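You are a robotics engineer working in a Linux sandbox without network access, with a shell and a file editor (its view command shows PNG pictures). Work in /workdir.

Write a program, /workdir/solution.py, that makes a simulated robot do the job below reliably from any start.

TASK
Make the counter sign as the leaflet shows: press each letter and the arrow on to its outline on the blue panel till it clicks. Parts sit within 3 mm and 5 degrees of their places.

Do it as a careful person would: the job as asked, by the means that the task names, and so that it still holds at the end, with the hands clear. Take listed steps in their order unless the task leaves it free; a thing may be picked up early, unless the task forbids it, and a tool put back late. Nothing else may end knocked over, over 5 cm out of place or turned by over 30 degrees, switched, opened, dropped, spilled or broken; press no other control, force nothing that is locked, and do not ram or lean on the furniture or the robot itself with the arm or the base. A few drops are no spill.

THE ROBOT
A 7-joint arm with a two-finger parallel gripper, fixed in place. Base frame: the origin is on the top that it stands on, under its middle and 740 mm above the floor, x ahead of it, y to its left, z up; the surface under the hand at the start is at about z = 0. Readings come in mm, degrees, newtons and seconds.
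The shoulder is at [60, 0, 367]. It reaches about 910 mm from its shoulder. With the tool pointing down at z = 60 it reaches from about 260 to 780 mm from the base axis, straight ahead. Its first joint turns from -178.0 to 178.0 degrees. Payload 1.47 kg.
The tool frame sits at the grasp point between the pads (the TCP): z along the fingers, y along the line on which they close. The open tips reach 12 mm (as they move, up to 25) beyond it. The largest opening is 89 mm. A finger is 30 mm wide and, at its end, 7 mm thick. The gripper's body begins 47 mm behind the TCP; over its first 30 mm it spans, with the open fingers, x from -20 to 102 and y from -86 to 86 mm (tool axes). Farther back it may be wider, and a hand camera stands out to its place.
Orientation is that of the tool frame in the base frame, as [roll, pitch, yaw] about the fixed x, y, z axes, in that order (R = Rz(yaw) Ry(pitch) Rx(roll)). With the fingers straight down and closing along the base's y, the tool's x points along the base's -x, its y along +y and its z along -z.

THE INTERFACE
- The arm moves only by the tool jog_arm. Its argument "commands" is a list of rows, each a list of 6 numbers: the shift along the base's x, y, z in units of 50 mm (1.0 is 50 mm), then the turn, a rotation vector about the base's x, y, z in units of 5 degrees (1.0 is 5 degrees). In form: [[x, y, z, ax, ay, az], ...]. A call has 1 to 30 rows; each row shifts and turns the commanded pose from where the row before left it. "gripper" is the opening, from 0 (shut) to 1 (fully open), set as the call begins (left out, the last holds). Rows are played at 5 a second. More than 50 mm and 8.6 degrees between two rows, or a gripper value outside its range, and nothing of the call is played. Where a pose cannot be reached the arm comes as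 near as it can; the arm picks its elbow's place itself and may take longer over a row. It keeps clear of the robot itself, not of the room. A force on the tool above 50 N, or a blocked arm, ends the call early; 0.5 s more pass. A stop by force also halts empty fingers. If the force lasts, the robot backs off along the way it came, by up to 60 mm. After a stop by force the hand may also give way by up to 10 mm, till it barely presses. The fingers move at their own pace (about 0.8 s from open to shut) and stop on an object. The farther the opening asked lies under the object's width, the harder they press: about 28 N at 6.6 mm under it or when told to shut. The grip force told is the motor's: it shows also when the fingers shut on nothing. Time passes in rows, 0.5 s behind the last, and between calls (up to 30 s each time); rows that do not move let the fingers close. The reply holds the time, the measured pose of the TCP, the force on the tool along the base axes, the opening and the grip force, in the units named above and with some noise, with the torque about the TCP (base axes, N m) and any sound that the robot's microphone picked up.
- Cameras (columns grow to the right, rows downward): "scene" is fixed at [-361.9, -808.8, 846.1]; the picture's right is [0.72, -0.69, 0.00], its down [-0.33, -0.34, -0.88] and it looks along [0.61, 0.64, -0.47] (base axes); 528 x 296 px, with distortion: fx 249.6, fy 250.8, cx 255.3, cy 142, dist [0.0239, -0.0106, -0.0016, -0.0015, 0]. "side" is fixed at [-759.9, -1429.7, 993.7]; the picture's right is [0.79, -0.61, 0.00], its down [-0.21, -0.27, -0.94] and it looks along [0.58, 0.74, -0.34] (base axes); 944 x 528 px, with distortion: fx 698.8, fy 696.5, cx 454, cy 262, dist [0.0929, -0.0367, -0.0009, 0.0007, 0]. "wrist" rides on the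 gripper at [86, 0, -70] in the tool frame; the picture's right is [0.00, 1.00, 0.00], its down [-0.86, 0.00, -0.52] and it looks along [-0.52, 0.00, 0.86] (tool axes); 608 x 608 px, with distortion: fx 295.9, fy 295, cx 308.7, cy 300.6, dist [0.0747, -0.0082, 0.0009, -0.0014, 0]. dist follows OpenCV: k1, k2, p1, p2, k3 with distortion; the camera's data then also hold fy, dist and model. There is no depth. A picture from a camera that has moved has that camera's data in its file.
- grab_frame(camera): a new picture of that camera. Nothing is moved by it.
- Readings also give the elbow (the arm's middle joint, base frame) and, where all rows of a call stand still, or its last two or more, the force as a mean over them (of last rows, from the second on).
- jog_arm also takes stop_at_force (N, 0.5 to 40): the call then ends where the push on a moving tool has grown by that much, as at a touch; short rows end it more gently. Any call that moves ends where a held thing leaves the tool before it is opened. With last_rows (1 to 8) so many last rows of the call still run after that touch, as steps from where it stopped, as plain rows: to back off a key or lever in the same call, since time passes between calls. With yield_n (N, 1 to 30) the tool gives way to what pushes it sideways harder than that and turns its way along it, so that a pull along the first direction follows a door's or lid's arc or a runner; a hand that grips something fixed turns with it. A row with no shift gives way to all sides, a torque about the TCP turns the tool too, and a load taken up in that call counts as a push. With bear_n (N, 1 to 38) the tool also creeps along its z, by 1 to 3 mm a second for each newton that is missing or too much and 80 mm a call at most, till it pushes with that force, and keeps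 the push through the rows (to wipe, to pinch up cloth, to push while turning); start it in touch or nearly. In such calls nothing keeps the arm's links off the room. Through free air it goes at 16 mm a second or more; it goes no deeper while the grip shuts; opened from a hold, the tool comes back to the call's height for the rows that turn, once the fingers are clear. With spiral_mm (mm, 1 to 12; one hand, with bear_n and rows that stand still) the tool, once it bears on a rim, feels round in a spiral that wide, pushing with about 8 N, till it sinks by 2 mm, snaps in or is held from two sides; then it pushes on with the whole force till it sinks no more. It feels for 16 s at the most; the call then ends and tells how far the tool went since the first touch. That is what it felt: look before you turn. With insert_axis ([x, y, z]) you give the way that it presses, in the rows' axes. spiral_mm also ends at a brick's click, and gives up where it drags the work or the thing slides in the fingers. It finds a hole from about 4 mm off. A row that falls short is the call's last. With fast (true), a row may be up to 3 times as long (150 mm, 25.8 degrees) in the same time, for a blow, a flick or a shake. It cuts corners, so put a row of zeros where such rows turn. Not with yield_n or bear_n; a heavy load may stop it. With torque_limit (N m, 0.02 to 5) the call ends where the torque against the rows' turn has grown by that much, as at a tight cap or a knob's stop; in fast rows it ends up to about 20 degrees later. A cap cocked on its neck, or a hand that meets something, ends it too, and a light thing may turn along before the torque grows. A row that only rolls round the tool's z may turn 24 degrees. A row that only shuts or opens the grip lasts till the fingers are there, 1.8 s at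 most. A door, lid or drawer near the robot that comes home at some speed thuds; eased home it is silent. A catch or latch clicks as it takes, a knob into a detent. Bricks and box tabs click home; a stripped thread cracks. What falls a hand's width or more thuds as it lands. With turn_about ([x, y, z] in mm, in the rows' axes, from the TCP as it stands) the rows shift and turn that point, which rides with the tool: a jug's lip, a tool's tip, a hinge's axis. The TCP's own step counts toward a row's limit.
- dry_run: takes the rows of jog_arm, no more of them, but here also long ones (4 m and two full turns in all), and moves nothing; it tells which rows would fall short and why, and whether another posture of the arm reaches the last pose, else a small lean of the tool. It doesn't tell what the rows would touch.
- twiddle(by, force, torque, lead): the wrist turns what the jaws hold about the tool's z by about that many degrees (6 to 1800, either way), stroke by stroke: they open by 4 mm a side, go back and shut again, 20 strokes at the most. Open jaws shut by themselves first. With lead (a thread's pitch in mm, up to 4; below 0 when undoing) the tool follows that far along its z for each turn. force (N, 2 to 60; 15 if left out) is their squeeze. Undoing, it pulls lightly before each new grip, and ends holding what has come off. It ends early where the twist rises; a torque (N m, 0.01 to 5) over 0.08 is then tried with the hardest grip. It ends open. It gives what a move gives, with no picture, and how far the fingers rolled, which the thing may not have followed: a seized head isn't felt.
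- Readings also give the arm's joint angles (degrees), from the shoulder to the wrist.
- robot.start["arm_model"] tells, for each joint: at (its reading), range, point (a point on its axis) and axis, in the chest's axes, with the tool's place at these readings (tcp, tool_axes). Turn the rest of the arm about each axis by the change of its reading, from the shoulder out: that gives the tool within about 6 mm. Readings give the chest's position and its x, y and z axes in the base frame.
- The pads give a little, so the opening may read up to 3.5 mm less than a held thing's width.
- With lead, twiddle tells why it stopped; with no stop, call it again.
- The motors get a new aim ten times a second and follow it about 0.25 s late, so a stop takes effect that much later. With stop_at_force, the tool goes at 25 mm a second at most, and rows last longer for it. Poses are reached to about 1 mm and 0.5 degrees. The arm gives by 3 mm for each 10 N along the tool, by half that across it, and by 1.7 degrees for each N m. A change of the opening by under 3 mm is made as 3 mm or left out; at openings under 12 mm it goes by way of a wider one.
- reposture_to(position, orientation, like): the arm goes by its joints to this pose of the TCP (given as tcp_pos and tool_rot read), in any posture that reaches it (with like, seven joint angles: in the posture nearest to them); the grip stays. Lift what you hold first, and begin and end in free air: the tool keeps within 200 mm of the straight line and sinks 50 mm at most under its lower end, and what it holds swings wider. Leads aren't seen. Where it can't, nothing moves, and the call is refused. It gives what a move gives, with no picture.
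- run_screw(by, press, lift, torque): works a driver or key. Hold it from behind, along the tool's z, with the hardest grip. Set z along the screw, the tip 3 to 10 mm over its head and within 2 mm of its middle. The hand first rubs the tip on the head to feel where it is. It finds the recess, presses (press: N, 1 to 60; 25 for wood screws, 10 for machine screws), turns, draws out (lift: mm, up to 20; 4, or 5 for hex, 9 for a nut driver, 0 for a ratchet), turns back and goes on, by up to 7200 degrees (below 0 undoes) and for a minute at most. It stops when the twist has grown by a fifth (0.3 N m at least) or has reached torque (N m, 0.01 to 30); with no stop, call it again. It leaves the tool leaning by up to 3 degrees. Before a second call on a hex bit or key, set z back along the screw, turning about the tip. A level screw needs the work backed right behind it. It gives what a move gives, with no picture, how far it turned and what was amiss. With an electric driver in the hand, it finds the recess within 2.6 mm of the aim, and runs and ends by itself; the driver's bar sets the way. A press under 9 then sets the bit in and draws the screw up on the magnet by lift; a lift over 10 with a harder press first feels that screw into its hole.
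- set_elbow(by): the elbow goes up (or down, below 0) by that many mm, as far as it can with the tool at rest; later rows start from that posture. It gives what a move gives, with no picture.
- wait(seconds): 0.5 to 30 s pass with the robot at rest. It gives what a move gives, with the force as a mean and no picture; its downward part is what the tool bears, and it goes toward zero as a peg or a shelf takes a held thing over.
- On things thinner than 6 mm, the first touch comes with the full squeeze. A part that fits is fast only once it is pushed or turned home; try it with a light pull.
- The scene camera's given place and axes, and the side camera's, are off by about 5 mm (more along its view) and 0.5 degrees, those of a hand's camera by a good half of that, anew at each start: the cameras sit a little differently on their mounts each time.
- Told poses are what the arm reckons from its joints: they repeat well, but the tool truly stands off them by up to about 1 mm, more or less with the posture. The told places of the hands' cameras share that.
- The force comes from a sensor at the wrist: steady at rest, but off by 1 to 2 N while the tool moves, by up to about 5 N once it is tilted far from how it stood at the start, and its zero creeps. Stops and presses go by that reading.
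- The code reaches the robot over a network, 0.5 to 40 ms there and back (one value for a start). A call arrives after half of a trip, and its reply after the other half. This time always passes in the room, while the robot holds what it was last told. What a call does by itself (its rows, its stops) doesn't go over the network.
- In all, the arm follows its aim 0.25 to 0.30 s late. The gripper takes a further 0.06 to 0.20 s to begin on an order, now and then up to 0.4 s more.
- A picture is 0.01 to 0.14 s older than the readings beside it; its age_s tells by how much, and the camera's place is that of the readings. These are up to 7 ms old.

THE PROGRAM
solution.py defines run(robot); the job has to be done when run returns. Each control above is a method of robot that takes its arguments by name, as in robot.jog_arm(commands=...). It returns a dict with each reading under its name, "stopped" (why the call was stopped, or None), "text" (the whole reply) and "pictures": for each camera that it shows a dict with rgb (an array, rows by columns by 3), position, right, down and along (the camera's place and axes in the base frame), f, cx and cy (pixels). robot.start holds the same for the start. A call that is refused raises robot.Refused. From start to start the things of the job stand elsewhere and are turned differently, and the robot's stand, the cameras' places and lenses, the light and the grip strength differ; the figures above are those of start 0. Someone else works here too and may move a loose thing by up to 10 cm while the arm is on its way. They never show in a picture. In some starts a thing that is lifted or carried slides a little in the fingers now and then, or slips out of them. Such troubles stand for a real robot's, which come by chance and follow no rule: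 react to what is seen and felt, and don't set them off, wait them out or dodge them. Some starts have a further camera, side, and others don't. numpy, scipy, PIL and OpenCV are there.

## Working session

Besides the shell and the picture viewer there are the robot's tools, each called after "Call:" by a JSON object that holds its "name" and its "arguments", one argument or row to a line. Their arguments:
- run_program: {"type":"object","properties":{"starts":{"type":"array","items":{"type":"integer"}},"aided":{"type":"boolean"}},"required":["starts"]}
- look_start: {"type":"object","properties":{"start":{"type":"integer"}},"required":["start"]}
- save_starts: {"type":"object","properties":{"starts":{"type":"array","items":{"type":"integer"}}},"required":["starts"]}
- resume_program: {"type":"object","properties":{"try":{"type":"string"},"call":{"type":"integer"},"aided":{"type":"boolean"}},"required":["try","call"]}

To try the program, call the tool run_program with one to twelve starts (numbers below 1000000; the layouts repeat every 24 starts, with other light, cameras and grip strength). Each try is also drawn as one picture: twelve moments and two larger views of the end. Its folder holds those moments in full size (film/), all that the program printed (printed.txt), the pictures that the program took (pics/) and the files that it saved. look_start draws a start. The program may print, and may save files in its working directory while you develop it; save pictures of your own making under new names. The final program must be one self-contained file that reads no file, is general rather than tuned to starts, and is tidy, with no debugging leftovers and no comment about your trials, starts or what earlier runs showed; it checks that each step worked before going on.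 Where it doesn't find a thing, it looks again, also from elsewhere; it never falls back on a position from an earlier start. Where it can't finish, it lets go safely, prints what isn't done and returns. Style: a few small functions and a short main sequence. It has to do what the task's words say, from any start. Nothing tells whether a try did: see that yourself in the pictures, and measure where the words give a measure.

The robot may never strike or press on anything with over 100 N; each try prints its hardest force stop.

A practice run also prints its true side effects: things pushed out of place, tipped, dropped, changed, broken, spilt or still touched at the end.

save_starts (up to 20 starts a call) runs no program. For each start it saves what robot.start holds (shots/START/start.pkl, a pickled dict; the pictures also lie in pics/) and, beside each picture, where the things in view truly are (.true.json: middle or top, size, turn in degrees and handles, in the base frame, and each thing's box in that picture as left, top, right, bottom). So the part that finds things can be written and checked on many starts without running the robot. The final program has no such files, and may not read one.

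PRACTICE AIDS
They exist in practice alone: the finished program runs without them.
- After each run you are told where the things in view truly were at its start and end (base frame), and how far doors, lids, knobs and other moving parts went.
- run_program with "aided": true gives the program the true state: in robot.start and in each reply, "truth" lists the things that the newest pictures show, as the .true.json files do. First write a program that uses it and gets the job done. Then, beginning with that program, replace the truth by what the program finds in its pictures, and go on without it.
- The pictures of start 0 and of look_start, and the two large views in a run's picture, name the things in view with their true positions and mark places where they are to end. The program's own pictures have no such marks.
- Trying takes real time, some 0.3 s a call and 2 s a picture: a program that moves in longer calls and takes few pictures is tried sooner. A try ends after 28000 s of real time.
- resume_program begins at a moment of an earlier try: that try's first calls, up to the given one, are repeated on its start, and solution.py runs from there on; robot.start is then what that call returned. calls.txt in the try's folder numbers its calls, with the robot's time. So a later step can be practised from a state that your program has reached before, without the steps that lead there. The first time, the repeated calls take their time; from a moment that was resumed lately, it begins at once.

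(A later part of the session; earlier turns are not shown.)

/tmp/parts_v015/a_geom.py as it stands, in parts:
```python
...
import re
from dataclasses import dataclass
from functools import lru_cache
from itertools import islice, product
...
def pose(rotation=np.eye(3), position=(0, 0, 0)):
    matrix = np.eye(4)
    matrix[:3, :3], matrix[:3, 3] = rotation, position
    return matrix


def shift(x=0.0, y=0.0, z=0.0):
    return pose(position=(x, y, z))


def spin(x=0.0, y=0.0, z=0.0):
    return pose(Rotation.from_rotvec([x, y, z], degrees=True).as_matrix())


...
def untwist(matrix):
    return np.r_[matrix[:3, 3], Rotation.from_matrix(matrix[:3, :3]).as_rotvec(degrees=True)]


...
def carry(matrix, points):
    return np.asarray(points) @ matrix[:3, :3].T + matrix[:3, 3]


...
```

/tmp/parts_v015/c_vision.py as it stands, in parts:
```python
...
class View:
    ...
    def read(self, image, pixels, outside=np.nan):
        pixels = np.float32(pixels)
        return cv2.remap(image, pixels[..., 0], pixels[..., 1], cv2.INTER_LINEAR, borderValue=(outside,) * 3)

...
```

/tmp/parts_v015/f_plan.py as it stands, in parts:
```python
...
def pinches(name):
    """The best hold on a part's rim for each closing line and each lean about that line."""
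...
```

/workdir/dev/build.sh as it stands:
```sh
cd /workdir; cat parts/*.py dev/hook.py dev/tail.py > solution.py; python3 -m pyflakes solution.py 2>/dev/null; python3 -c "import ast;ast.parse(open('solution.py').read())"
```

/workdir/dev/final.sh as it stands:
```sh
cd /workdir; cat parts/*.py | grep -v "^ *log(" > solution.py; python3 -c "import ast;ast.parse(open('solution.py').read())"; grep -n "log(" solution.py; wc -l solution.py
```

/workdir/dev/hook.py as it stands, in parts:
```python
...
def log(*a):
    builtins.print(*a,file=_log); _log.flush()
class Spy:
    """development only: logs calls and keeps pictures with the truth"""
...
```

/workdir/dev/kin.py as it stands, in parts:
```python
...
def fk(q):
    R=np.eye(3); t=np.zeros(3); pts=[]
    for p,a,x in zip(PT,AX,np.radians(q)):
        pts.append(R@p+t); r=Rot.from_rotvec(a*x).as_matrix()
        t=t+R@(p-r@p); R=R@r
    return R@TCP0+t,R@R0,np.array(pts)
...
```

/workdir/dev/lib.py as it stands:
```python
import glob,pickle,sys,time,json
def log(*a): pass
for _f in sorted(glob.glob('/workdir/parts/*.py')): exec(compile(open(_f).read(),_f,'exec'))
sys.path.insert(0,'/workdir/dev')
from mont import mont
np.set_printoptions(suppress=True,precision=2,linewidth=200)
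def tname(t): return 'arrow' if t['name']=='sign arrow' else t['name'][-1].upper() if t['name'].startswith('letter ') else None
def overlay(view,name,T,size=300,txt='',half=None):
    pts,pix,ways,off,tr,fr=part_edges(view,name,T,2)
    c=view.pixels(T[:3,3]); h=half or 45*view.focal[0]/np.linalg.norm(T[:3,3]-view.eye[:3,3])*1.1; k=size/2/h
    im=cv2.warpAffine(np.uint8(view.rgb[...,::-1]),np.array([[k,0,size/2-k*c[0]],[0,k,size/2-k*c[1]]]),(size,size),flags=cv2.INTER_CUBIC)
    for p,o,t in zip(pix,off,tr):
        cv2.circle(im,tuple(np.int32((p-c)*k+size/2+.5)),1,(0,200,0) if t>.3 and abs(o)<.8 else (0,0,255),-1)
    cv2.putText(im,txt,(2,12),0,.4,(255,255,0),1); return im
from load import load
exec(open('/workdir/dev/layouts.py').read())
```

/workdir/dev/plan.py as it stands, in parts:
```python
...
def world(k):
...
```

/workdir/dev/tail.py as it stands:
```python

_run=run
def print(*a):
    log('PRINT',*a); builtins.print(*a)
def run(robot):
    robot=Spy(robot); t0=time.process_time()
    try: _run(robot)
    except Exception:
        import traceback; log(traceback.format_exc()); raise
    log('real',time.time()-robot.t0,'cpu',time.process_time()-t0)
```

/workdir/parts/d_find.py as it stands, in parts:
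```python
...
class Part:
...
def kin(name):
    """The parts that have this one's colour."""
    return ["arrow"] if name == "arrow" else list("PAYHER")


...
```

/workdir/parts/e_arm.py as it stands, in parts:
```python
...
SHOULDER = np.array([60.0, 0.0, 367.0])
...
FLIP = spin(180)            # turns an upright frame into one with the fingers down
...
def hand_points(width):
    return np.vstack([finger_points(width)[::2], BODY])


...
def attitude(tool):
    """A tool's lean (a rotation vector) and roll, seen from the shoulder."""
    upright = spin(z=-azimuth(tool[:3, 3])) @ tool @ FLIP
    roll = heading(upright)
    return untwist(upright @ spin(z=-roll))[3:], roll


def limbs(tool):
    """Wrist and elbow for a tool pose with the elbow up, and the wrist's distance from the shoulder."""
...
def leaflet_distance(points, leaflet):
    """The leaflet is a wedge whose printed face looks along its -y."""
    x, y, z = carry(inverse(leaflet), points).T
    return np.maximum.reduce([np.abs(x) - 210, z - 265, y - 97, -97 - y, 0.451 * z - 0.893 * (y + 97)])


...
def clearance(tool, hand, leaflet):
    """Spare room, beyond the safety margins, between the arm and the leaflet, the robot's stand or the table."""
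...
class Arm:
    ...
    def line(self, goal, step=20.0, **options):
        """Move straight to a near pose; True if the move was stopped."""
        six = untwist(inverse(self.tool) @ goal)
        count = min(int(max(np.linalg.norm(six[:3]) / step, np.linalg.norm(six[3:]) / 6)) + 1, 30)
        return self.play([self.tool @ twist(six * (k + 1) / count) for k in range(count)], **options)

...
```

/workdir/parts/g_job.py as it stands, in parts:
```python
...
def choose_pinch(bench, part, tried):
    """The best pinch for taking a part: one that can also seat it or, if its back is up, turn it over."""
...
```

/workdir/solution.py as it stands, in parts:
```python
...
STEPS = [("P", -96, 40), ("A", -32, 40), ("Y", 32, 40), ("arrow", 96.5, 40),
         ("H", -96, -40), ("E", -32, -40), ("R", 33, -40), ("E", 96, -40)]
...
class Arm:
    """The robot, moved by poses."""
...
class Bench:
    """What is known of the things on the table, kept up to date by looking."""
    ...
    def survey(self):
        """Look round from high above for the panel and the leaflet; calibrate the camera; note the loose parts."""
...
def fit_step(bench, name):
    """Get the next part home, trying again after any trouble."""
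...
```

Call:
{"name": "run_program", "arguments": {
  "starts": [2414,2419,2423,2408,2403,2412,2420,2404,2401,2417,2410,2406]
}}

```text
start 2414: the program ran to its end; ended at 458 s after 383 calls; force stops 0; side effects: none; picture: runs/030_start2414/film.png
truly, at the start (base frame, mm): blue sign panel middle [523.0, -111.0, 9.0], turned -53.0 degrees; letter p middle [754.0, -202.0, 17.0], turned 68.0 degrees; letter a middle [671.0, -281.0, 17.0], turned 120.0 degrees; letter y middle [285.0, 28.0, 17.0], turned -123.0 degrees; sign arrow middle [349.0, 153.0, 17.0], turned 140.0 degrees; letter h middle [808.0, -335.0, 17.0], turned 64.0 degrees; letter e middle [726.0, -404.0, 17.0], turned 61.0 degrees; letter r middle [273.0, 112.0, 17.0], turned 127.0 degrees; letter e middle [398.0, 104.0, 17.0], turned 124.0 degrees; right letter board middle [336.0, 108.0, 5.0], turned 132.0 degrees
truly, at the end (base frame, mm): blue sign panel middle [522.0, -112.0, 9.0], turned -53.0 degrees; letter p middle [497.0, -11.0, 20.0], turned -53.0 degrees; letter a middle [535.0, -62.0, 20.0], turned -53.0 degrees; letter y middle [574.0, -114.0, 20.0], turned -54.0 degrees; sign arrow middle [612.0, -165.0, 20.0], turned -53.0 degrees; letter h middle [433.0, -59.0, 20.0], turned -53.0 degrees; letter e middle [471.0, -110.0, 20.0], turned -53.0 degrees; letter r middle [510.0, -162.0, 20.0], turned -53.0 degrees; letter e middle [548.0, -213.0, 20.0], turned -53.0 degrees; counter sign leaflet middle [380.0, -340.0, 133.0], turned 132.0 degrees; left letter board middle [732.0, -290.0, 5.0], turned 127.0 degrees; right letter board middle [336.0, 108.0, 5.0], turned 132.0 degrees
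truly, parts that move: brown spares carton back wall turns from 90 (shut) to 0 (open) degrees: 178 at the start, 178 to 178 on the way, 178 at the end; brown spares carton back bottom flap turns from 90 (shut) to 0 (open) degrees: 0 at the start, 0 to 0 on the way, 0 at the end
P: the fingers met something beside it
arrow: the fingers met something beside it
The sign is made: all parts have clicked home.

start 2419: the program ran to its end; ended at 395 s after 324 calls; force stops 0; side effects: none; picture: runs/030_start2419/film.png
truly, at the start (base frame, mm): blue sign panel middle [502.0, -64.0, 9.0], turned 135.0 degrees; letter p middle [808.0, -274.0, 17.0], turned 36.0 degrees; letter a middle [615.0, -292.0, 17.0], turned 45.0 degrees; letter y middle [330.0, 59.0, 17.0], turned -15.0 degrees; sign arrow middle [289.0, 218.0, 17.0], turned 176.0 degrees; letter h middle [771.0, -204.0, 17.0], turned 141.0 degrees; letter e middle [680.0, -344.0, 17.0], turned -152.0 degrees; letter r middle [268.0, 121.0, 17.0], turned -59.0 degrees; letter e middle [407.0, 96.0, 16.0], turned 127.0 degrees; counter sign leaflet middle [321.0, -226.0, 133.0], turned 139.0 degrees; left letter board middle [704.0, -260.0, 5.0], turned 139.0 degrees
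truly, at the end (base frame, mm): blue sign panel middle [502.0, -64.0, 9.0], turned 135.0 degrees; letter p middle [542.0, -160.0, 20.0], turned 135.0 degrees; letter a middle [496.0, -115.0, 20.0], turned 135.0 degrees; letter y middle [451.0, -69.0, 20.0], turned 135.0 degrees; sign arrow middle [406.0, -24.0, 20.0], turned 135.0 degrees; letter h middle [598.0, -103.0, 20.0], turned 135.0 degrees; letter e middle [553.0, -58.0, 20.0], turned 135.0 degrees; letter r middle [507.0, -12.0, 20.0], turned 135.0 degrees; letter e middle [462.0, 32.0, 20.0], turned 135.0 degrees; counter sign leaflet middle [321.0, -226.0, 133.0], turned 139.0 degrees; right letter board middle [308.0, 131.0, 5.0], turned 135.0 degrees; left letter board middle [704.0, -260.0, 5.0], turned 139.0 degrees
truly, parts that move: brown spares carton left bottom flap turns from 90 (shut) to 0 (open) degrees: 0 at the start, 0 to 0 on the way, 0 at the end; brown spares carton back bottom flap turns from 90 (shut) to 0 (open) degrees: 0 at the start, 0 to 0 on the way, 0 at the end
The sign is made: all parts have clicked home.

start 2423: the program ran to its end; ended at 463 s after 384 calls; force stops 0; side effects: none; picture: runs/030_start2423/film.png
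truly, at the start (base frame, mm): blue sign panel middle [310.0, -400.0, 9.0], turned 90.0 degrees; letter p middle [399.0, -593.0, 15.0], turned -62.0 degrees; letter a middle [244.0, -643.0, 17.0], turned 93.0 degrees; letter y middle [208.0, -166.0, 13.0], turned -6.0 degrees; sign arrow middle [352.0, -50.0, 17.0], turned 106.0 degrees; letter h middle [382.0, -763.0, 17.0], turned 20.0 degrees; letter e middle [265.0, -738.0, 17.0], turned -138.0 degrees; letter r middle [362.0, -145.0, 17.0], turned 24.0 degrees; letter e middle [336.0, -217.0, 17.0], turned -73.0 degrees; right letter board middle [310.0, -125.0, 5.0], turned 90.0 degrees
truly, at the end (base frame, mm): blue sign panel middle [310.0, -400.0, 9.0], turned 90.0 degrees; letter p middle [270.0, -496.0, 20.0], turned 90.0 degrees; letter a middle [270.0, -432.0, 20.0], turned 90.0 degrees; letter y middle [270.0, -368.0, 20.0], turned 90.0 degrees; sign arrow middle [270.0, -303.0, 20.0], turned 90.0 degrees; letter h middle [350.0, -496.0, 20.0], turned -90.0 degrees; letter e middle [350.0, -432.0, 20.0], turned 90.0 degrees; letter r middle [350.0, -367.0, 20.0], turned 90.0 degrees; letter e middle [350.0, -304.0, 20.0], turned 90.0 degrees; counter sign leaflet middle [77.0, -479.0, 133.0], turned 95.0 degrees; left letter board middle [300.0, -668.0, 5.0], turned 88.0 degrees; right letter board middle [310.0, -125.0, 5.0], turned 90.0 degrees
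truly, parts that move: brown spares carton left bottom flap turns from 90 (shut) to 0 (open) degrees: 0 at the start, 0 to 0 on the way, 0 at the end; brown spares carton front bottom flap turns from 90 (shut) to 0 (open) degrees: 0 at the start, 0 to 0 on the way, 0 at the end; brown spares carton back bottom flap turns from 90 (shut) to 0 (open) degrees: 0 at the start, 0 to 0 on the way, 0 at the end
H: it cannot be seated as held
E: the part slipped out of the fingers
The sign is made: all parts have clicked home.

start 2408: the program ran to its end; ended at 409 s after 346 calls; force stops 0; side effects: none; picture: runs/030_start2408/film.png
truly, at the start (base frame, mm): blue sign panel middle [520.0, -48.0, 9.0], turned 150.0 degrees; letter p middle [725.0, -176.0, 17.0], turned 166.0 degrees; letter a middle [640.0, -273.0, 17.0], turned 134.0 degrees; letter y middle [285.0, 27.0, 18.0], turned -170.0 degrees; sign arrow middle [359.0, 205.0, 17.0], turned 37.0 degrees; letter h middle [808.0, -284.0, 16.0], turned -151.0 degrees; letter e middle [715.0, -299.0, 17.0], turned 80.0 degrees; letter r middle [245.0, 132.0, 17.0], turned 130.0 degrees; letter e middle [370.0, 131.0, 17.0], turned 127.0 degrees; right letter board middle [308.0, 131.0, 5.0], turned 135.0 degrees
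truly, at the end (base frame, mm): blue sign panel middle [520.0, -48.0, 9.0], turned 150.0 degrees; letter p middle [583.0, -131.0, 20.0], turned 150.0 degrees; letter a middle [527.0, -99.0, 20.0], turned 150.0 degrees; letter y middle [472.0, -67.0, 20.0], turned 150.0 degrees; sign arrow middle [416.0, -35.0, 20.0], turned 150.0 degrees; letter h middle [623.0, -61.0, 20.0], turned 150.0 degrees; letter e middle [567.0, -30.0, 20.0], turned 150.0 degrees; letter r middle [511.0, 3.0, 20.0], turned 150.0 degrees; letter e middle [456.0, 34.0, 20.0], turned 150.0 degrees; counter sign leaflet middle [307.0, -244.0, 133.0], turned 134.0 degrees; right letter board middle [308.0, 131.0, 5.0], turned 135.0 degrees; left letter board middle [702.0, -267.0, 5.0], turned 141.0 degrees
truly, parts that move: brown spares carton left bottom flap turns from 90 (shut) to 0 (open) degrees: 0 at the start, 0 to 0 on the way, 0 at the end; brown spares carton front bottom flap turns from 90 (shut) to 0 (open) degrees: 0 at the start, 0 to 0 on the way, 0 at the end
H: it cannot be seated as held
The sign is made: all parts have clicked home.

start 2403: the program ran to its end; ended at 442 s after 352 calls; force stops 0; side effects: none; picture: runs/030_start2403/film.png
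truly, at the start (base frame, mm): blue sign panel middle [583.0, -85.0, 9.0], turned 34.0 degrees; letter p middle [728.0, -225.0, 17.0], turned 137.0 degrees; letter a middle [658.0, -304.0, 17.0], turned -62.0 degrees; letter y middle [335.0, -14.0, 17.0], turned 74.0 degrees; sign arrow middle [360.0, 168.0, 17.0], turned 114.0 degrees; letter h middle [806.0, -347.0, 15.0], turned 152.0 degrees; letter e middle [735.0, -385.0, 17.0], turned 158.0 degrees; letter r middle [286.0, 69.0, 17.0], turned 92.0 degrees; letter e middle [432.0, 108.0, 17.0], turned -38.0 degrees; counter sign leaflet middle [351.0, -284.0, 133.0], turned 129.0 degrees; right letter board middle [338.0, 78.0, 5.0], turned 133.0 degrees; left letter board middle [721.0, -287.0, 5.0], turned 129.0 degrees
truly, at the end (base frame, mm): blue sign panel middle [583.0, -85.0, 9.0], turned 34.0 degrees; letter p middle [481.0, -106.0, 20.0], turned 34.0 degrees; letter a middle [534.0, -70.0, 20.0], turned 34.0 degrees; letter y middle [587.0, -34.0, 20.0], turned 34.0 degrees; sign arrow middle [640.0, 2.0, 20.0], turned 34.0 degrees; letter h middle [526.0, -172.0, 20.0], turned 34.0 degrees; letter e middle [579.0, -136.0, 20.0], turned 35.0 degrees; letter r middle [633.0, -100.0, 20.0], turned 34.0 degrees; letter e middle [685.0, -64.0, 20.0], turned 34.0 degrees; left letter board middle [721.0, -287.0, 5.0], turned 129.0 degrees; counter sign leaflet middle [351.0, -284.0, 133.0], turned 129.0 degrees; right letter board middle [338.0, 78.0, 5.0], turned 133.0 degrees
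truly, parts that move: brown spares carton left bottom flap turns from 90 (shut) to 0 (open) degrees: 0 at the start, 0 to 0 on the way, 0 at the end; brown spares carton back bottom flap turns from 90 (shut) to 0 (open) degrees: 0 at the start, 0 to 0 on the way, 0 at the end; brown spares carton front bottom flap turns from 90 (shut) to 0 (open) degrees: 0 at the start, 0 to 0 on the way, 0 at the end
P: the part slipped out of the fingers
The sign is made: all parts have clicked home.

start 2412: the program ran to its end; ended at 446 s after 359 calls; force stops 0; side effects: none; picture: runs/030_start2412/film.png
truly, at the start (base frame, mm): blue sign panel middle [483.0, -97.0, 9.0], turned -40.0 degrees; letter p middle [688.0, -270.0, 17.0], turned 62.0 degrees; letter a middle [580.0, -319.0, 17.0], turned -2.0 degrees; letter y middle [234.0, -16.0, 14.0], turned -60.0 degrees; sign arrow middle [278.0, 176.0, 17.0], turned -101.0 degrees; letter h middle [764.0, -312.0, 17.0], turned -21.0 degrees; letter e middle [644.0, -395.0, 17.0], turned -161.0 degrees; letter r middle [209.0, 96.0, 17.0], turned 130.0 degrees; letter e middle [334.0, 95.0, 17.0], turned 127.0 degrees; counter sign leaflet middle [263.0, -242.0, 133.0], turned 134.0 degrees; left letter board middle [674.0, -311.0, 5.0], turned 127.0 degrees
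truly, at the end (base frame, mm): blue sign panel middle [481.0, -98.0, 9.0], turned -40.0 degrees; letter p middle [434.0, -6.0, 20.0], turned -40.0 degrees; letter a middle [483.0, -47.0, 20.0], turned -41.0 degrees; letter y middle [532.0, -88.0, 20.0], turned -41.0 degrees; sign arrow middle [581.0, -130.0, 20.0], turned -40.0 degrees; letter h middle [382.0, -67.0, 20.0], turned 140.0 degrees; letter e middle [431.0, -108.0, 20.0], turned -39.0 degrees; letter r middle [481.0, -150.0, 20.0], turned -40.0 degrees; letter e middle [529.0, -190.0, 20.0], turned -40.0 degrees; counter sign leaflet middle [263.0, -242.0, 133.0], turned 134.0 degrees; left letter board middle [674.0, -311.0, 5.0], turned 127.0 degrees; right letter board middle [272.0, 95.0, 5.0], turned 135.0 degrees
truly, parts that move: brown spares carton back wall turns from 90 (shut) to 0 (open) degrees: 178 at the start, 178 to 178 on the way, 178 at the end; brown spares carton back bottom flap turns from 90 (shut) to 0 (open) degrees: 0 at the start, 0 to 0 on the way, 0 at the end; brown spares carton left wall turns from 90 (shut) to 0 (open) degrees: 2 at the start, 2 to 2 on the way, 2 at the end
H: the part slipped out of the fingers
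E: the part slipped out of the fingers
The sign is made: all parts have clicked home.

start 2420: the program ran to its end; ended at 428 s after 341 calls; force stops 0; side effects: none; picture: runs/030_start2420/film.png
truly, at the start (base frame, mm): blue sign panel middle [537.0, -99.0, 9.0], turned 135.0 degrees; letter p middle [672.0, -235.0, 17.0], turned -66.0 degrees; letter a middle [631.0, -317.0, 17.0], turned 179.0 degrees; letter y middle [280.0, 25.0, 17.0], turned 94.0 degrees; sign arrow middle [327.0, 135.0, 17.0], turned -31.0 degrees; letter h middle [768.0, -306.0, 17.0], turned 4.0 degrees; letter e middle [708.0, -405.0, 15.0], turned -135.0 degrees; letter r middle [248.0, 121.0, 17.0], turned 120.0 degrees; letter e middle [396.0, 73.0, 17.0], turned 48.0 degrees; right letter board middle [310.0, 109.0, 5.0], turned 125.0 degrees; counter sign leaflet middle [357.0, -275.0, 133.0], turned 134.0 degrees
truly, at the end (base frame, mm): blue sign panel middle [538.0, -99.0, 9.0], turned 135.0 degrees; letter p middle [577.0, -195.0, 20.0], turned 135.0 degrees; letter a middle [532.0, -150.0, 20.0], turned 135.0 degrees; letter y middle [487.0, -105.0, 20.0], turned 136.0 degrees; sign arrow middle [441.0, -59.0, 20.0], turned 135.0 degrees; letter h middle [634.0, -139.0, 20.0], turned -45.0 degrees; letter e middle [588.0, -94.0, 20.0], turned 135.0 degrees; letter r middle [542.0, -48.0, 20.0], turned 135.0 degrees; letter e middle [498.0, -3.0, 20.0], turned 135.0 degrees; counter sign leaflet middle [357.0, -275.0, 133.0], turned 134.0 degrees; left letter board middle [732.0, -294.0, 5.0], turned 135.0 degrees; right letter board middle [310.0, 109.0, 5.0], turned 125.0 degrees
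truly, parts that move: brown spares carton left bottom flap turns from 90 (shut) to 0 (open) degrees: 0 at the start, 0 to 0 on the way, 0 at the end; brown spares carton front bottom flap turns from 90 (shut) to 0 (open) degrees: 0 at the start, 0 to 0 on the way, 0 at the end; brown spares carton back bottom flap turns from 90 (shut) to 0 (open) degrees: 0 at the start, 0 to 0 on the way, 0 at the end
E: the fingers met something beside it
The sign is made: all parts have clicked home.

start 2404: the program ran to its end; ended at 494 s after 410 calls; force stops 0; side effects: none; picture: runs/030_start2404/film.png
truly, at the start (base frame, mm): blue sign panel middle [482.0, -151.0, 9.0], turned 47.0 degrees; letter p middle [661.0, -302.0, 17.0], turned 143.0 degrees; letter a middle [599.0, -364.0, 17.0], turned 128.0 degrees; letter y middle [293.0, -78.0, 17.0], turned 63.0 degrees; sign arrow middle [234.0, 115.0, 15.0], turned -127.0 degrees; letter h middle [733.0, -359.0, 17.0], turned -117.0 degrees; letter e middle [653.0, -460.0, 17.0], turned 154.0 degrees; letter r middle [211.0, -24.0, 17.0], turned -79.0 degrees; letter e middle [372.0, 18.0, 17.0], turned -101.0 degrees; counter sign leaflet middle [258.0, -326.0, 133.0], turned 136.0 degrees; right letter board middle [274.0, 1.0, 5.0], turned 144.0 degrees
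truly, at the end (base frame, mm): blue sign panel middle [482.0, -151.0, 9.0], turned 47.0 degrees; letter p middle [387.0, -194.0, 20.0], turned 47.0 degrees; letter a middle [431.0, -147.0, 20.0], turned 47.0 degrees; letter y middle [474.0, -100.0, 20.0], turned 46.0 degrees; sign arrow middle [518.0, -53.0, 20.0], turned 47.0 degrees; letter h middle [445.0, -248.0, 20.0], turned -133.0 degrees; letter e middle [489.0, -202.0, 20.0], turned 47.0 degrees; letter r middle [533.0, -154.0, 20.0], turned 47.0 degrees; letter e middle [576.0, -108.0, 20.0], turned 47.0 degrees; counter sign leaflet middle [258.0, -326.0, 133.0], turned 136.0 degrees; right letter board middle [274.0, 1.0, 5.0], turned 144.0 degrees; left letter board middle [661.0, -364.0, 5.0], turned 135.0 degrees
P: the part slipped out of the fingers
A: it is not seen in the fingers
arrow: it cannot be seated as held
H: the part slipped out of the fingers
The sign is made: all parts have clicked home.

start 2401: the program ran to its end; ended at 406 s after 336 calls; force stops 0; side effects: none; picture: runs/030_start2401/film.png
truly, at the start (base frame, mm): blue sign panel middle [451.0, -67.0, 9.0], turned 137.0 degrees; letter p middle [629.0, -223.0, 17.0], turned -140.0 degrees; letter a middle [556.0, -281.0, 17.0], turned 133.0 degrees; letter y middle [239.0, 11.0, 17.0], turned 69.0 degrees; sign arrow middle [222.0, 235.0, 17.0], turned -141.0 degrees; letter h middle [705.0, -247.0, 17.0], turned 130.0 degrees; letter e middle [670.0, -344.0, 17.0], turned -140.0 degrees; letter r middle [189.0, 70.0, 17.0], turned 131.0 degrees; letter e middle [270.0, 160.0, 17.0], turned 78.0 degrees; counter sign leaflet middle [314.0, -313.0, 133.0], turned 134.0 degrees; left letter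 board middle [618.0, -275.0, 5.0], turned 140.0 degrees
truly, at the end (base frame, mm): blue sign panel middle [451.0, -67.0, 9.0], turned 137.0 degrees; letter p middle [494.0, -162.0, 20.0], turned 137.0 degrees; letter a middle [447.0, -119.0, 20.0], turned 138.0 degrees; letter y middle [400.0, -75.0, 20.0], turned 138.0 degrees; sign arrow middle [353.0, -31.0, 20.0], turned 137.0 degrees; letter h middle [549.0, -103.0, 20.0], turned 137.0 degrees; letter e middle [502.0, -60.0, 20.0], turned 137.0 degrees; letter r middle [454.0, -16.0, 20.0], turned 137.0 degrees; letter e middle [408.0, 27.0, 20.0], turned 137.0 degrees; counter sign leaflet middle [314.0, -313.0, 133.0], turned 134.0 degrees; left letter board middle [618.0, -276.0, 5.0], turned 140.0 degrees; right letter board middle [227.0, 125.0, 5.0], turned 140.0 degrees
truly, parts that move: brown spares carton left bottom flap turns from 90 (shut) to 0 (open) degrees: 0 at the start, 0 to 0 on the way, 0 at the end; brown spares carton front bottom flap turns from 90 (shut) to 0 (open) degrees: 0 at the start, 0 to 0 on the way, 0 at the end; brown spares carton back bottom flap turns from 90 (shut) to 0 (open) degrees: 0 at the start, 0 to 0 on the way, 0 at the end
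A: the part slipped out of the fingers
The sign is made: all parts have clicked home.

start 2417: the program ran to its end; ended at 309 s after 248 calls; force stops 0; side effects: none; picture: runs/030_start2417/film.png
truly, at the start (base frame, mm): blue sign panel middle [391.0, 311.0, 9.0], turned -179.0 degrees; letter p middle [625.0, 389.0, 17.0], turned -110.0 degrees; letter a middle [597.0, 259.0, 17.0], turned 29.0 degrees; letter y middle [169.0, 266.0, 17.0], turned -174.0 degrees; sign arrow middle [35.0, 379.0, 17.0], turned 138.0 degrees; letter h middle [733.0, 399.0, 16.0], turned -64.0 degrees; letter e middle [679.0, 269.0, 17.0], turned -79.0 degrees; letter r middle [92.0, 290.0, 17.0], turned -137.0 degrees; letter e middle [171.0, 409.0, 15.0], turned 168.0 degrees; right letter board middle [125.0, 310.0, 5.0], turned -180.0 degrees; counter sign leaflet middle [449.0, 60.0, 133.0], turned -174.0 degrees
truly, at the end (base frame, mm): blue sign panel middle [391.0, 311.0, 9.0], turned -179.0 degrees; letter p middle [488.0, 273.0, 20.0], turned -179.0 degrees; letter a middle [424.0, 272.0, 20.0], turned -179.0 degrees; letter y middle [360.0, 271.0, 20.0], turned -179.0 degrees; sign arrow middle [295.0, 269.0, 20.0], turned -179.0 degrees; letter h middle [822.0, 413.0, 8.0], turned -51.0 degrees; letter e middle [679.0, 269.0, 17.0], turned -79.0 degrees; letter r middle [92.0, 290.0, 17.0], turned -137.0 degrees; letter e middle [171.0, 409.0, 15.0], turned 168.0 degrees; left letter board middle [679.0, 307.0, 5.0], turned 175.0 degrees; orange work shirt middle [1080.0, 528.0, 11.0], its own corners (two of the hem, then the upper outer ends) [[1125.0, 370.0, 9.0], [1033.0, 370.0, 10.0], [980.0, 472.0, 10.0], [1181.0,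 472.0, 10.0]], the middle of its top edge [1080.0, 344.0, 2.0], 29% lying open
H: the fingers did not close on it
H: there is no way to take hold of it
H: there is no way to take hold of it
H: there is no way to take hold of it
H: there is no way to take hold of it
H: there is no way to take hold of it
H: there is no way to take hold of it
H: there is no way to take hold of it
H: there is no way to take hold of it
H: there is no way to take hold of it
H: there is no way to take hold of it
H: there is no way to take hold of it
Stopped: H could not be fitted. Not done: H, E, R, E.

start 2410: the program ran to its end; ended at 407 s after 320 calls; force stops 2, the hardest at 50 N; side effects: none; picture: runs/030_start2410/film.png
truly, at the start (base frame, mm): blue sign panel middle [271.0, 209.0, 9.0], turned -93.0 degrees; letter p middle [246.0, 431.0, 17.0], turned -82.0 degrees; letter a middle [238.0, 580.0, 13.0], turned 49.0 degrees; letter y middle [328.0, -4.0, 17.0], turned -110.0 degrees; sign arrow middle [249.0, -173.0, 15.0], turned -97.0 degrees; letter h middle [197.0, 498.0, 17.0], turned -169.0 degrees; letter e middle [370.0, 539.0, 17.0], turned -128.0 degrees; letter r middle [238.0, -106.0, 17.0], turned -79.0 degrees; letter e middle [246.0, -31.0, 17.0], turned -98.0 degrees; left letter board middle [290.0, 475.0, 5.0], turned -90.0 degrees
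truly, at the end (base frame, mm): blue sign panel middle [271.0, 208.0, 9.0], turned -93.0 degrees; letter p middle [317.0, 302.0, 20.0], turned -93.0 degrees; letter a middle [313.0, 238.0, 20.0], turned -93.0 degrees; letter y middle [309.0, 174.0, 20.0], turned -93.0 degrees; sign arrow middle [306.0, 110.0, 20.0], turned -93.0 degrees; letter h middle [237.0, 306.0, 20.0], turned -93.0 degrees; letter e middle [233.0, 243.0, 20.0], turned -93.0 degrees; letter r middle [230.0, 178.0, 20.0], turned -94.0 degrees; letter e middle [226.0, 115.0, 20.0], turned -93.0 degrees; counter sign leaflet middle [558.0, 121.0, 133.0], turned -85.0 degrees; left letter board middle [290.0, 475.0, 5.0], turned -90.0 degrees; right letter board middle [290.0, -75.0, 5.0], turned -90.0 degrees
P: the fingers did not close on it
The sign is made: all parts have clicked home.

start 2406: the program ran to its end; ended at 422 s after 324 calls; force stops 0; side effects: none; picture: runs/030_start2406/film.png
truly, at the start (base frame, mm): blue sign panel middle [372.0, 46.0, 9.0], turned -33.0 degrees; letter p middle [563.0, 148.0, 17.0], turned 126.0 degrees; letter a middle [634.0, 101.0, 17.0], turned 159.0 degrees; letter y middle [267.0, -235.0, 17.0], turned 147.0 degrees; sign arrow middle [102.0, -205.0, 14.0], turned -45.0 degrees; letter h middle [546.0, 269.0, 16.0], turned 155.0 degrees; letter e middle [640.0, 302.0, 17.0], turned 152.0 degrees; letter r middle [144.0, -255.0, 14.0], turned -146.0 degrees; letter e middle [312.0, -174.0, 17.0], turned -148.0 degrees; left letter board middle [612.0, 202.0, 5.0], turned -135.0 degrees; counter sign leaflet middle [577.0, -193.0, 133.0], turned -140.0 degrees
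truly, at the end (base frame, mm): blue sign panel middle [372.0, 46.0, 9.0], turned -33.0 degrees; letter p middle [313.0, 132.0, 20.0], turned -33.0 degrees; letter a middle [367.0, 97.0, 20.0], turned -33.0 degrees; letter y middle [420.0, 62.0, 20.0], turned -33.0 degrees; sign arrow middle [474.0, 26.0, 20.0], turned -33.0 degrees; letter h middle [269.0, 65.0, 20.0], turned 147.0 degrees; letter e middle [323.0, 30.0, 20.0], turned -33.0 degrees; letter r middle [377.0, -6.0, 20.0], turned -33.0 degrees; letter e middle [430.0, -40.0, 20.0], turned -33.0 degrees; counter sign leaflet middle [577.0, -193.0, 133.0], turned -140.0 degrees; left letter board middle [612.0, 202.0, 5.0], turned -135.0 degrees; right letter board middle [234.0, -207.0, 5.0], turned -142.0 degrees
The sign is made: all parts have clicked home.
```

View /workdir/runs/030_start2417/film.png

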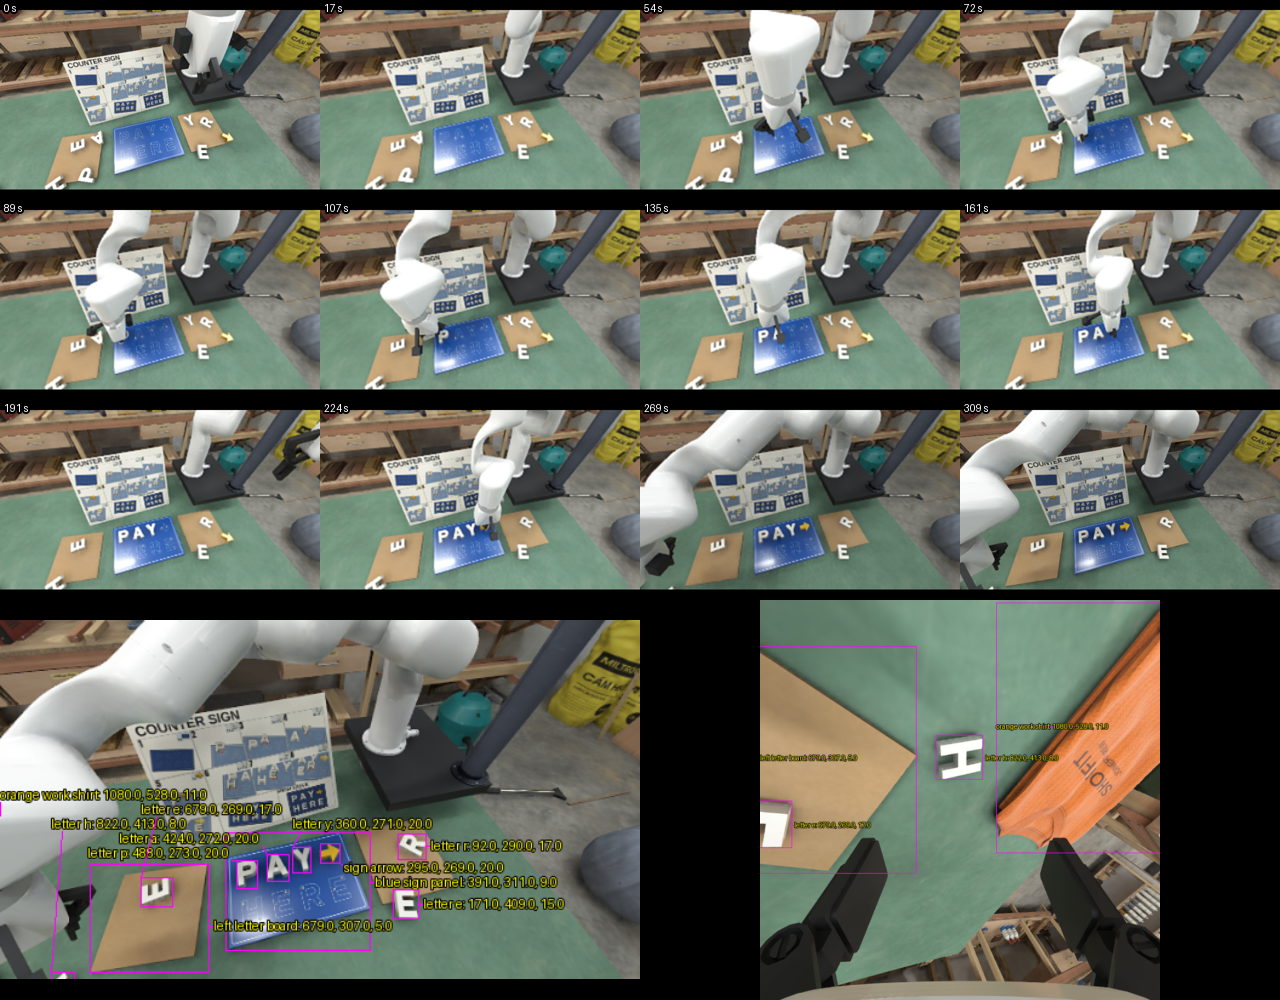

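```bash
cd /workdir && cat > dev/far.py <<'E'
exec(open('/workdir/dev/plan.py').read().split("if __name__")[0])
b=world(17); b.loose=[]
for n,st in (('H',4),('E',5),('P',0),('A',1)):
    b.done=st; out=[]
    for yaw in (-51,-25,0,28,60,90,120,160):
        best=0
        lo,hi=780,900
        while hi-lo>4:
            r=(lo+hi)/2; part=Part(n,shift(60+r*np.cos(.497),r*np.sin(.497),8)@spin(z=yaw),1,True)
            try: choose_pinch(b,part,[]); lo=r
            except Trouble: hi=r
        out.append(round(lo))
    t=time.time(); choose_pinch(b,Part(n,shift(500,500,8),1,True),[])
    print(n,len(pinches(n)),out,round(time.time()-t,2),flush=True)
E
python3 dev/far.py; grep -n "def pinches" -B1 -A10 parts/f_plan.py
```

```text
H 120 [844, 821, 855, 862, 855, 836, 844, 832] 0.29
E 186 [866, 840, 844, 844, 844, 848, 870, 855] 0.31
P 226 [836, 840, 855, 862, 851, 844, 859, 855] 0.37
A 110 [870, 855, 836, 844, 855, 829, 825, 848] 0.2
39-@lru_cache(None)
40:def pinches(name):
41-    """The best hold on a part's rim for each closing line and each lean about that line."""
42-    rim, found = along_loops(SHAPES[name][:1], 0.5, 0)[0], []
43-    for angle, lean in product(range(0, 360, 6), (-32, -24, -12, 0, 12, 22, 32, 42, 52, 62)):
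44-        turned = carry(spin(z=-angle), rim)
45-        holds = list(filter(None, (pinch_at(turned, angle, lean, offset) for offset in range(-26, 27, 2))))
46-        found += sorted(holds, key=lambda hold: hold.cost)[:1]
47-    return found
48-
49-
50-def holds_for(part):
```

```bash
cd /workdir && python3 - <<'E'
p='parts/f_plan.py'; s=open(p).read()
def rep(old,new):
    global s
    assert s.count(old)==1,old; s=s.replace(old,new)
rep('''    """The best hold on a part's rim for each closing line and each lean about that line."""
''','''    """The best hold on a part's rim for each closing line and lean and, for a far part, poor ones by its near end."""
''')
rep('''        found += sorted(holds, key=lambda hold: hold.cost)[:1]
''','''        found += sorted(holds, key=lambda hold: hold.cost)[:1]
        if lean > 40:
            found += [replace(hold, cost=hold.cost + 20) for hold in holds[:9:2]]
''')
open(p,'w').write(s)
p='parts/a_geom.py'; s=open(p).read()
rep('from dataclasses import dataclass\n','from dataclasses import dataclass, replace\n')
open(p,'w').write(s)
E
python3 dev/far.py; cat > /tmp/e.py <<'E'
exec(open('/workdir/dev/plan.py').read().split("if __name__")[0])
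b=world(17); b.loose=[]; b.done=4
part=Part('H',shift(822,413,8)@spin(z=-51),1,True)
p=choose_pinch(b,part,[]); g=part.place@p.tool
print(p.width,p.cost,p.turn,untwist(p.tool@FLIP),limbs(g)[2],attitude(g),carry(p.tool,[[15,0,23.7],[-15,0,23.7]]))
E
python3 /tmp/e.py
```

```text
H 276 [870, 832, 859, 866, 855, 859, 874, 836] 0.54
E 336 [870, 840, 855, 866, 844, 859, 874, 855] 0.47
P 419 [874, 844, 859, 866, 851, 848, 859, 859] 0.6
A 180 [870, 859, 836, 844, 855, 832, 829, 848] 0.3
42.0 21.47989705991427 90 [ -0.   -31.49  21.45  40.58 -40.58  83.21] 643.7084275267881 (array([  9.87, -51.06,  -0.  ]), np.float64(10.937531317343463)) [[  0.    -3.58  18.68]
 [  0.   -22.05  -4.96]]
```

```bash
cd /workdir && sh dev/build.sh
```

```text
(no output)
```

Call:
{"name": "run_program", "arguments": {
  "starts": [2417]
}}

```text
start 2417: the program ran to its end; ended at 387 s after 322 calls; force stops 0; side effects: none; picture: runs/031_start2417/film.png
truly, at the start (base frame, mm): blue sign panel middle [391.0, 311.0, 9.0], turned -179.0 degrees; letter p middle [625.0, 389.0, 17.0], turned -110.0 degrees; letter a middle [597.0, 259.0, 17.0], turned 29.0 degrees; letter y middle [169.0, 266.0, 17.0], turned -174.0 degrees; sign arrow middle [35.0, 379.0, 17.0], turned 138.0 degrees; letter h middle [733.0, 399.0, 16.0], turned -64.0 degrees; letter e middle [679.0, 269.0, 17.0], turned -79.0 degrees; letter r middle [92.0, 290.0, 17.0], turned -137.0 degrees; letter e middle [171.0, 409.0, 15.0], turned 168.0 degrees; right letter board middle [125.0, 310.0, 5.0], turned -180.0 degrees; counter sign leaflet middle [449.0, 60.0, 133.0], turned -174.0 degrees
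truly, at the end (base frame, mm): blue sign panel middle [391.0, 311.0, 9.0], turned -179.0 degrees; letter p middle [488.0, 273.0, 20.0], turned -179.0 degrees; letter a middle [424.0, 272.0, 20.0], turned -178.0 degrees; letter y middle [360.0, 271.0, 20.0], turned -178.0 degrees; sign arrow middle [295.0, 269.0, 20.0], turned -179.0 degrees; letter h middle [486.0, 353.0, 20.0], turned 1.0 degrees; letter e middle [422.0, 352.0, 20.0], turned -179.0 degrees; letter r middle [357.0, 351.0, 20.0], turned -179.0 degrees; letter e middle [294.0, 349.0, 20.0], turned -179.0 degrees; counter sign leaflet middle [449.0, 60.0, 133.0], turned -174.0 degrees; right letter board middle [125.0, 310.0, 5.0], turned -180.0 degrees; left letter board middle [679.0, 307.0, 5.0], turned 175.0 degrees
The sign is made: all parts have clicked home.
```

```bash
cd /workdir && sh dev/final.sh; f=$(ls -d runs/*_start2417 | tail -1); echo $f; grep -c -E "leant|blocked" $f/log.txt; grep -E "PRINT|^grasp off|^width|scan H |^hover H|^held|^lineup" $f/log.txt | grep -A22 -m1 "PRINT H" | cut -c1-130
```

```text
1353 solution.py
runs/031_start2417
0
```

```bash
cd /workdir && cat parts/*.py dev/hook.py > solution.py && cat >> solution.py <<'E'
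def print(*a):
    log('PRINT',*a); builtins.print(*a)
def run(robot):
    bench = Bench(Arm(Spy(robot))); bench.done = 4
    bench.arm.line(shift(-120,-60,60) @ bench.arm.tool)
    try:
        bench.survey()
        for name, _, _ in STEPS[4:5]:
            fit_step(bench, name)
            bench.done += 1
        print("H done")
    except Trouble as trouble:
        print("Stopped", trouble)
E
```

```text
(no output)
```

Call:
{"name": "resume_program", "arguments": {
  "try": "030_start2417",
  "call": 248
}}

```text
start 2417: the program ran to its end; ended at 445 s after 96 calls; force stops 0; side effects: none; picture: runs/032_start2417/film.png
truly, at the start (base frame, mm): blue sign panel middle [391.0, 311.0, 9.0], turned -179.0 degrees; letter p middle [625.0, 389.0, 17.0], turned -110.0 degrees; letter a middle [597.0, 259.0, 17.0], turned 29.0 degrees; letter y middle [169.0, 266.0, 17.0], turned -174.0 degrees; sign arrow middle [35.0, 379.0, 17.0], turned 138.0 degrees; letter h middle [733.0, 399.0, 16.0], turned -64.0 degrees; letter e middle [679.0, 269.0, 17.0], turned -79.0 degrees; letter r middle [92.0, 290.0, 17.0], turned -137.0 degrees; letter e middle [171.0, 409.0, 15.0], turned 168.0 degrees; right letter board middle [125.0, 310.0, 5.0], turned -180.0 degrees; counter sign leaflet middle [449.0, 60.0, 133.0], turned -174.0 degrees
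truly, at the end (base frame, mm): blue sign panel middle [391.0, 311.0, 9.0], turned -179.0 degrees; letter p middle [488.0, 273.0, 20.0], turned -179.0 degrees; letter a middle [424.0, 272.0, 20.0], turned -179.0 degrees; letter y middle [360.0, 271.0, 20.0], turned -179.0 degrees; sign arrow middle [295.0, 269.0, 20.0], turned -179.0 degrees; letter h middle [486.0, 353.0, 20.0], turned 1.0 degrees; letter e middle [679.0, 269.0, 17.0], turned -79.0 degrees; letter r middle [92.0, 290.0, 17.0], turned -137.0 degrees; letter e middle [171.0, 409.0, 15.0], turned 168.0 degrees; left letter board middle [679.0, 307.0, 5.0], turned 175.0 degrees; counter sign leaflet middle [447.0, 39.0, 133.0], turned -172.0 degrees; right letter board middle [125.0, 310.0, 5.0], turned -180.0 degrees
H: it cannot be seated as held
H done
```

```bash
cd /workdir && sh dev/final.sh; f=$(ls -d runs/*_start2417 | tail -1); echo $f; grep -c -E "leant|blocked" $f/log.txt; grep -E "PRINT|^grasp off|^width|scan H |^hover H|^held|^lineup|fall short" $f/log.txt | head -40 | cut -c1-130
```

```text
1353 solution.py
runs/032_start2417
2
  scan H [819.78 410.43  17.26  16.66  -9.63 -51.21] 19 0.88 False 0
  scan H [823.04 413.37   9.02   0.1    0.13 -50.69] 0 0.92 True 1
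hover H [822.64 413.91   7.97   2.88  -1.35 129.39] 3 0.7937364586696657 1.2426329907960914 179.90412642997555
grasp off [ 0.54  0.7   0.39 -0.05  0.19  0.08]
width 42.3 42.0
PRINT H: it cannot be seated as held
  scan H [ 77.45 482.33   8.62   0.04   0.02 -40.31] 0 0.9 True 0
hover H [ 77.91 482.2    7.33  -0.16  -0.25 -40.25] 0 0.8928043744622193 1.3722386880158417 0.34366760299415355
grasp off [ 0.38  0.37  0.81  0.04 -0.01 -0.25]
width 52.5 52.00000000000001
held [-0.63 -0.39 -0.37 -0.12 -0.35  0.82] 0.7951133766588319
lineup 30.0 1.0818958522875384 0.8967035805781453
held [-0.44  0.38  0.33 -0.04  0.07 -0.09] 0.764862091811403
lineup 10.0 0.2625109646079482 0.11973073183429063
PRINT H done
```

```bash
cd /workdir && f=runs/032_start2417/log.txt; grep -B7 -A3 -E "leant|blocked" $f | sed -E 's/ F=\[[^]]*\] M=\[[^]]*\]//' | cut -c1-220
```

```text
  [32] dry every row is in reach
  [33] jog_ {'commands': 8} t=367.3 p=[798.4, 393.6, 84.6] r=[-180.0, -52.1, 39.2] w=88.7/0.1 q=[15, 83, 24, 53, -14, -3, -18] 
  [34] jog_ {'commands': 1, 'gripper': 0.7} t=368.5 p=[798.4, 393.7, 84.6] r=[-180.0, -52.1, 39.2] w=61.5/0.0 q=[15, 83, 24, 53, -14, -3, -18] mean force: [-1.05, -0.48, 0.14]
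  [35] grab
hover H [822.64 413.91   7.97   2.88  -1.35 129.39] 3 0.7937364586696657 1.2426329907960914 179.90412642997555
pinch 270 51.99999999999997 42.0 21.852713697417215 (array([ 12.05, -50.62,   0.  ]), np.float64(10.155689247485142))
  [36] dry every row is in reach
  [37] jog_ {'commands': 2, 'gripper': 0.63} t=370.0 p=[799.3, 392.9, 60.5] r=[-175.8, -52.1, 35.9] w=55.7/0.0 q=[14, 90, 30, 47, -15, -1, -22] the forearm leant on something, up to 4 N
  [38] jog_ {'commands': 1, 'gripper': 0.63} t=370.8 p=[798.8, 392.9, 59.6] r=[-175.8, -52.1, 36.0] w=55.7/0.0 q=[14, 90, 30, 47, -15, -1, -22] mean force: [-0.96, -0.43, 0.02]
  [39] jog_ {'commands': 8, 'stop_at_force': 5} t=373.8 p=[799.9, 393.0, 30.8] r=[-175.8, -52.1, 36.0] w=55.7/0.2 q=[16, 98, 34, 35, -15, 3, -26] the forearm leant on something, up to 10 N
grasp off [ 0.54  0.7   0.39 -0.05  0.19  0.08]
  [40] jog_ {'commands': 1, 'gripper': 0.0} t=375.5 p=[800.0, 393.0, 31.0] r=[-175.9, -52.1, 36.0] w=42.3/27.8 q=[16, 98, 34, 35, -15, 3, -26] mean force: [-0.91, -0.51, 0.15]
width 42.3 42.0
```

```bash
cd /workdir && cat > /tmp/f.py <<'E'
exec(open('/workdir/dev/plan.py').read().split("if __name__")[0])
from scipy.spatial.transform import Rotation as Rot
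exec(open('/workdir/dev/kin.py').read())
np.set_printoptions(precision=0)
for q,L,tool in (([15,83,24,53,-14,-3,-18],shift(449,60)@spin(z=-174),([-180,-52.1,39.2],[798.4,393.6,84.6])),([14,90,30,47,-15,-1,-22],shift(449,60)@spin(z=-174),([-175.8,-52.1,35.9],[799.3,392.9,60.5])),([16,98,34,35,-15,3,-26],shift(447,39)@spin(z=-172),([-175.8,-52.1,36],[799.9,393,30.8])),([16,98,34,35,-15,3,-26],shift(449,60)@spin(z=-174),([-175.8,-52.1,36],[799.9,393,30.8])),([-52,87,55,48,-21,39,-47],world(8).leaflet,([-164.5,-40.3,5.3],[789.9,-297.5,94.7]))):
    t=pose(Rot.from_euler('xyz',tool[0],degrees=True).as_matrix(),tool[1]); pts=fk(q)[2]; w,e,_=limbs(t)
    print('elbow',pts[3],e,'wrist',pts[4],w,'real fore',leaflet_distance(np.linspace(pts[3],pts[4],6),L),'upper',leaflet_distance(np.linspace(pts[0],pts[3],6),L))
    print('    model fore',leaflet_distance(np.linspace(e,w,6),L),'upper',leaflet_distance(np.linspace(SHOULDER,e,6),L),'clear',round(clearance(t,hand_points(50),L)))
E
python3 /tmp/f.py; grep -m3 -i "leaf\|survey" runs/032_start2417/log.txt | cut -c1-200
```

```text
elbow [341.  97. 355.] [327. 132. 363.] wrist [598. 262. 182.] [595. 266. 181.] real fore [117. 126. 134. 143. 152. 161.] upper [183. 125.  97.  95. 106. 117.]
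    model fore [153. 155. 158. 160. 162. 164.] upper [183. 127. 101. 117. 135. 153.] clear 51
elbow [338.  96. 322.] [326. 130. 335.] wrist [596. 262. 150.] [599. 263. 158.] real fore [101. 110. 120. 129. 138. 147.] upper [183. 126.  84.  85.  93. 101.]
    model fore [138. 141. 143. 146. 148. 151.] upper [183. 128.  92. 108. 123. 138.] clear 35
elbow [325. 107. 283.] [318. 126. 288.] wrist [599. 262. 129.] [599. 263. 129.] real fore [116. 123. 130. 136. 143. 150.] upper [179. 123. 102. 107. 111. 116.]
    model fore [136. 139. 142. 145. 147. 150.] upper [179. 124. 110. 119. 127. 136.] clear 29
elbow [325. 107. 283.] [318. 126. 288.] wrist [599. 262. 129.] [599. 263. 129.] real fore [ 94. 103. 111. 120. 129. 137.] upper [183. 128.  75.  81.  88.  94.]
    model fore [114. 119. 123. 128. 133. 137.] upper [183. 129.  83.  93. 104. 114.] clear 22
elbow [ 275. -205.  352.] [ 313. -155.  389.] wrist [ 586. -334.  251.] [ 591. -325.  257.] real fore [ 87.  91. 106. 120. 135. 150.] upper [137.  99.  96.  93.  90.  87.]
    model fore [148. 150. 153. 156. 158. 161.] upper [137. 106. 111. 117. 132. 148.] clear 42
```

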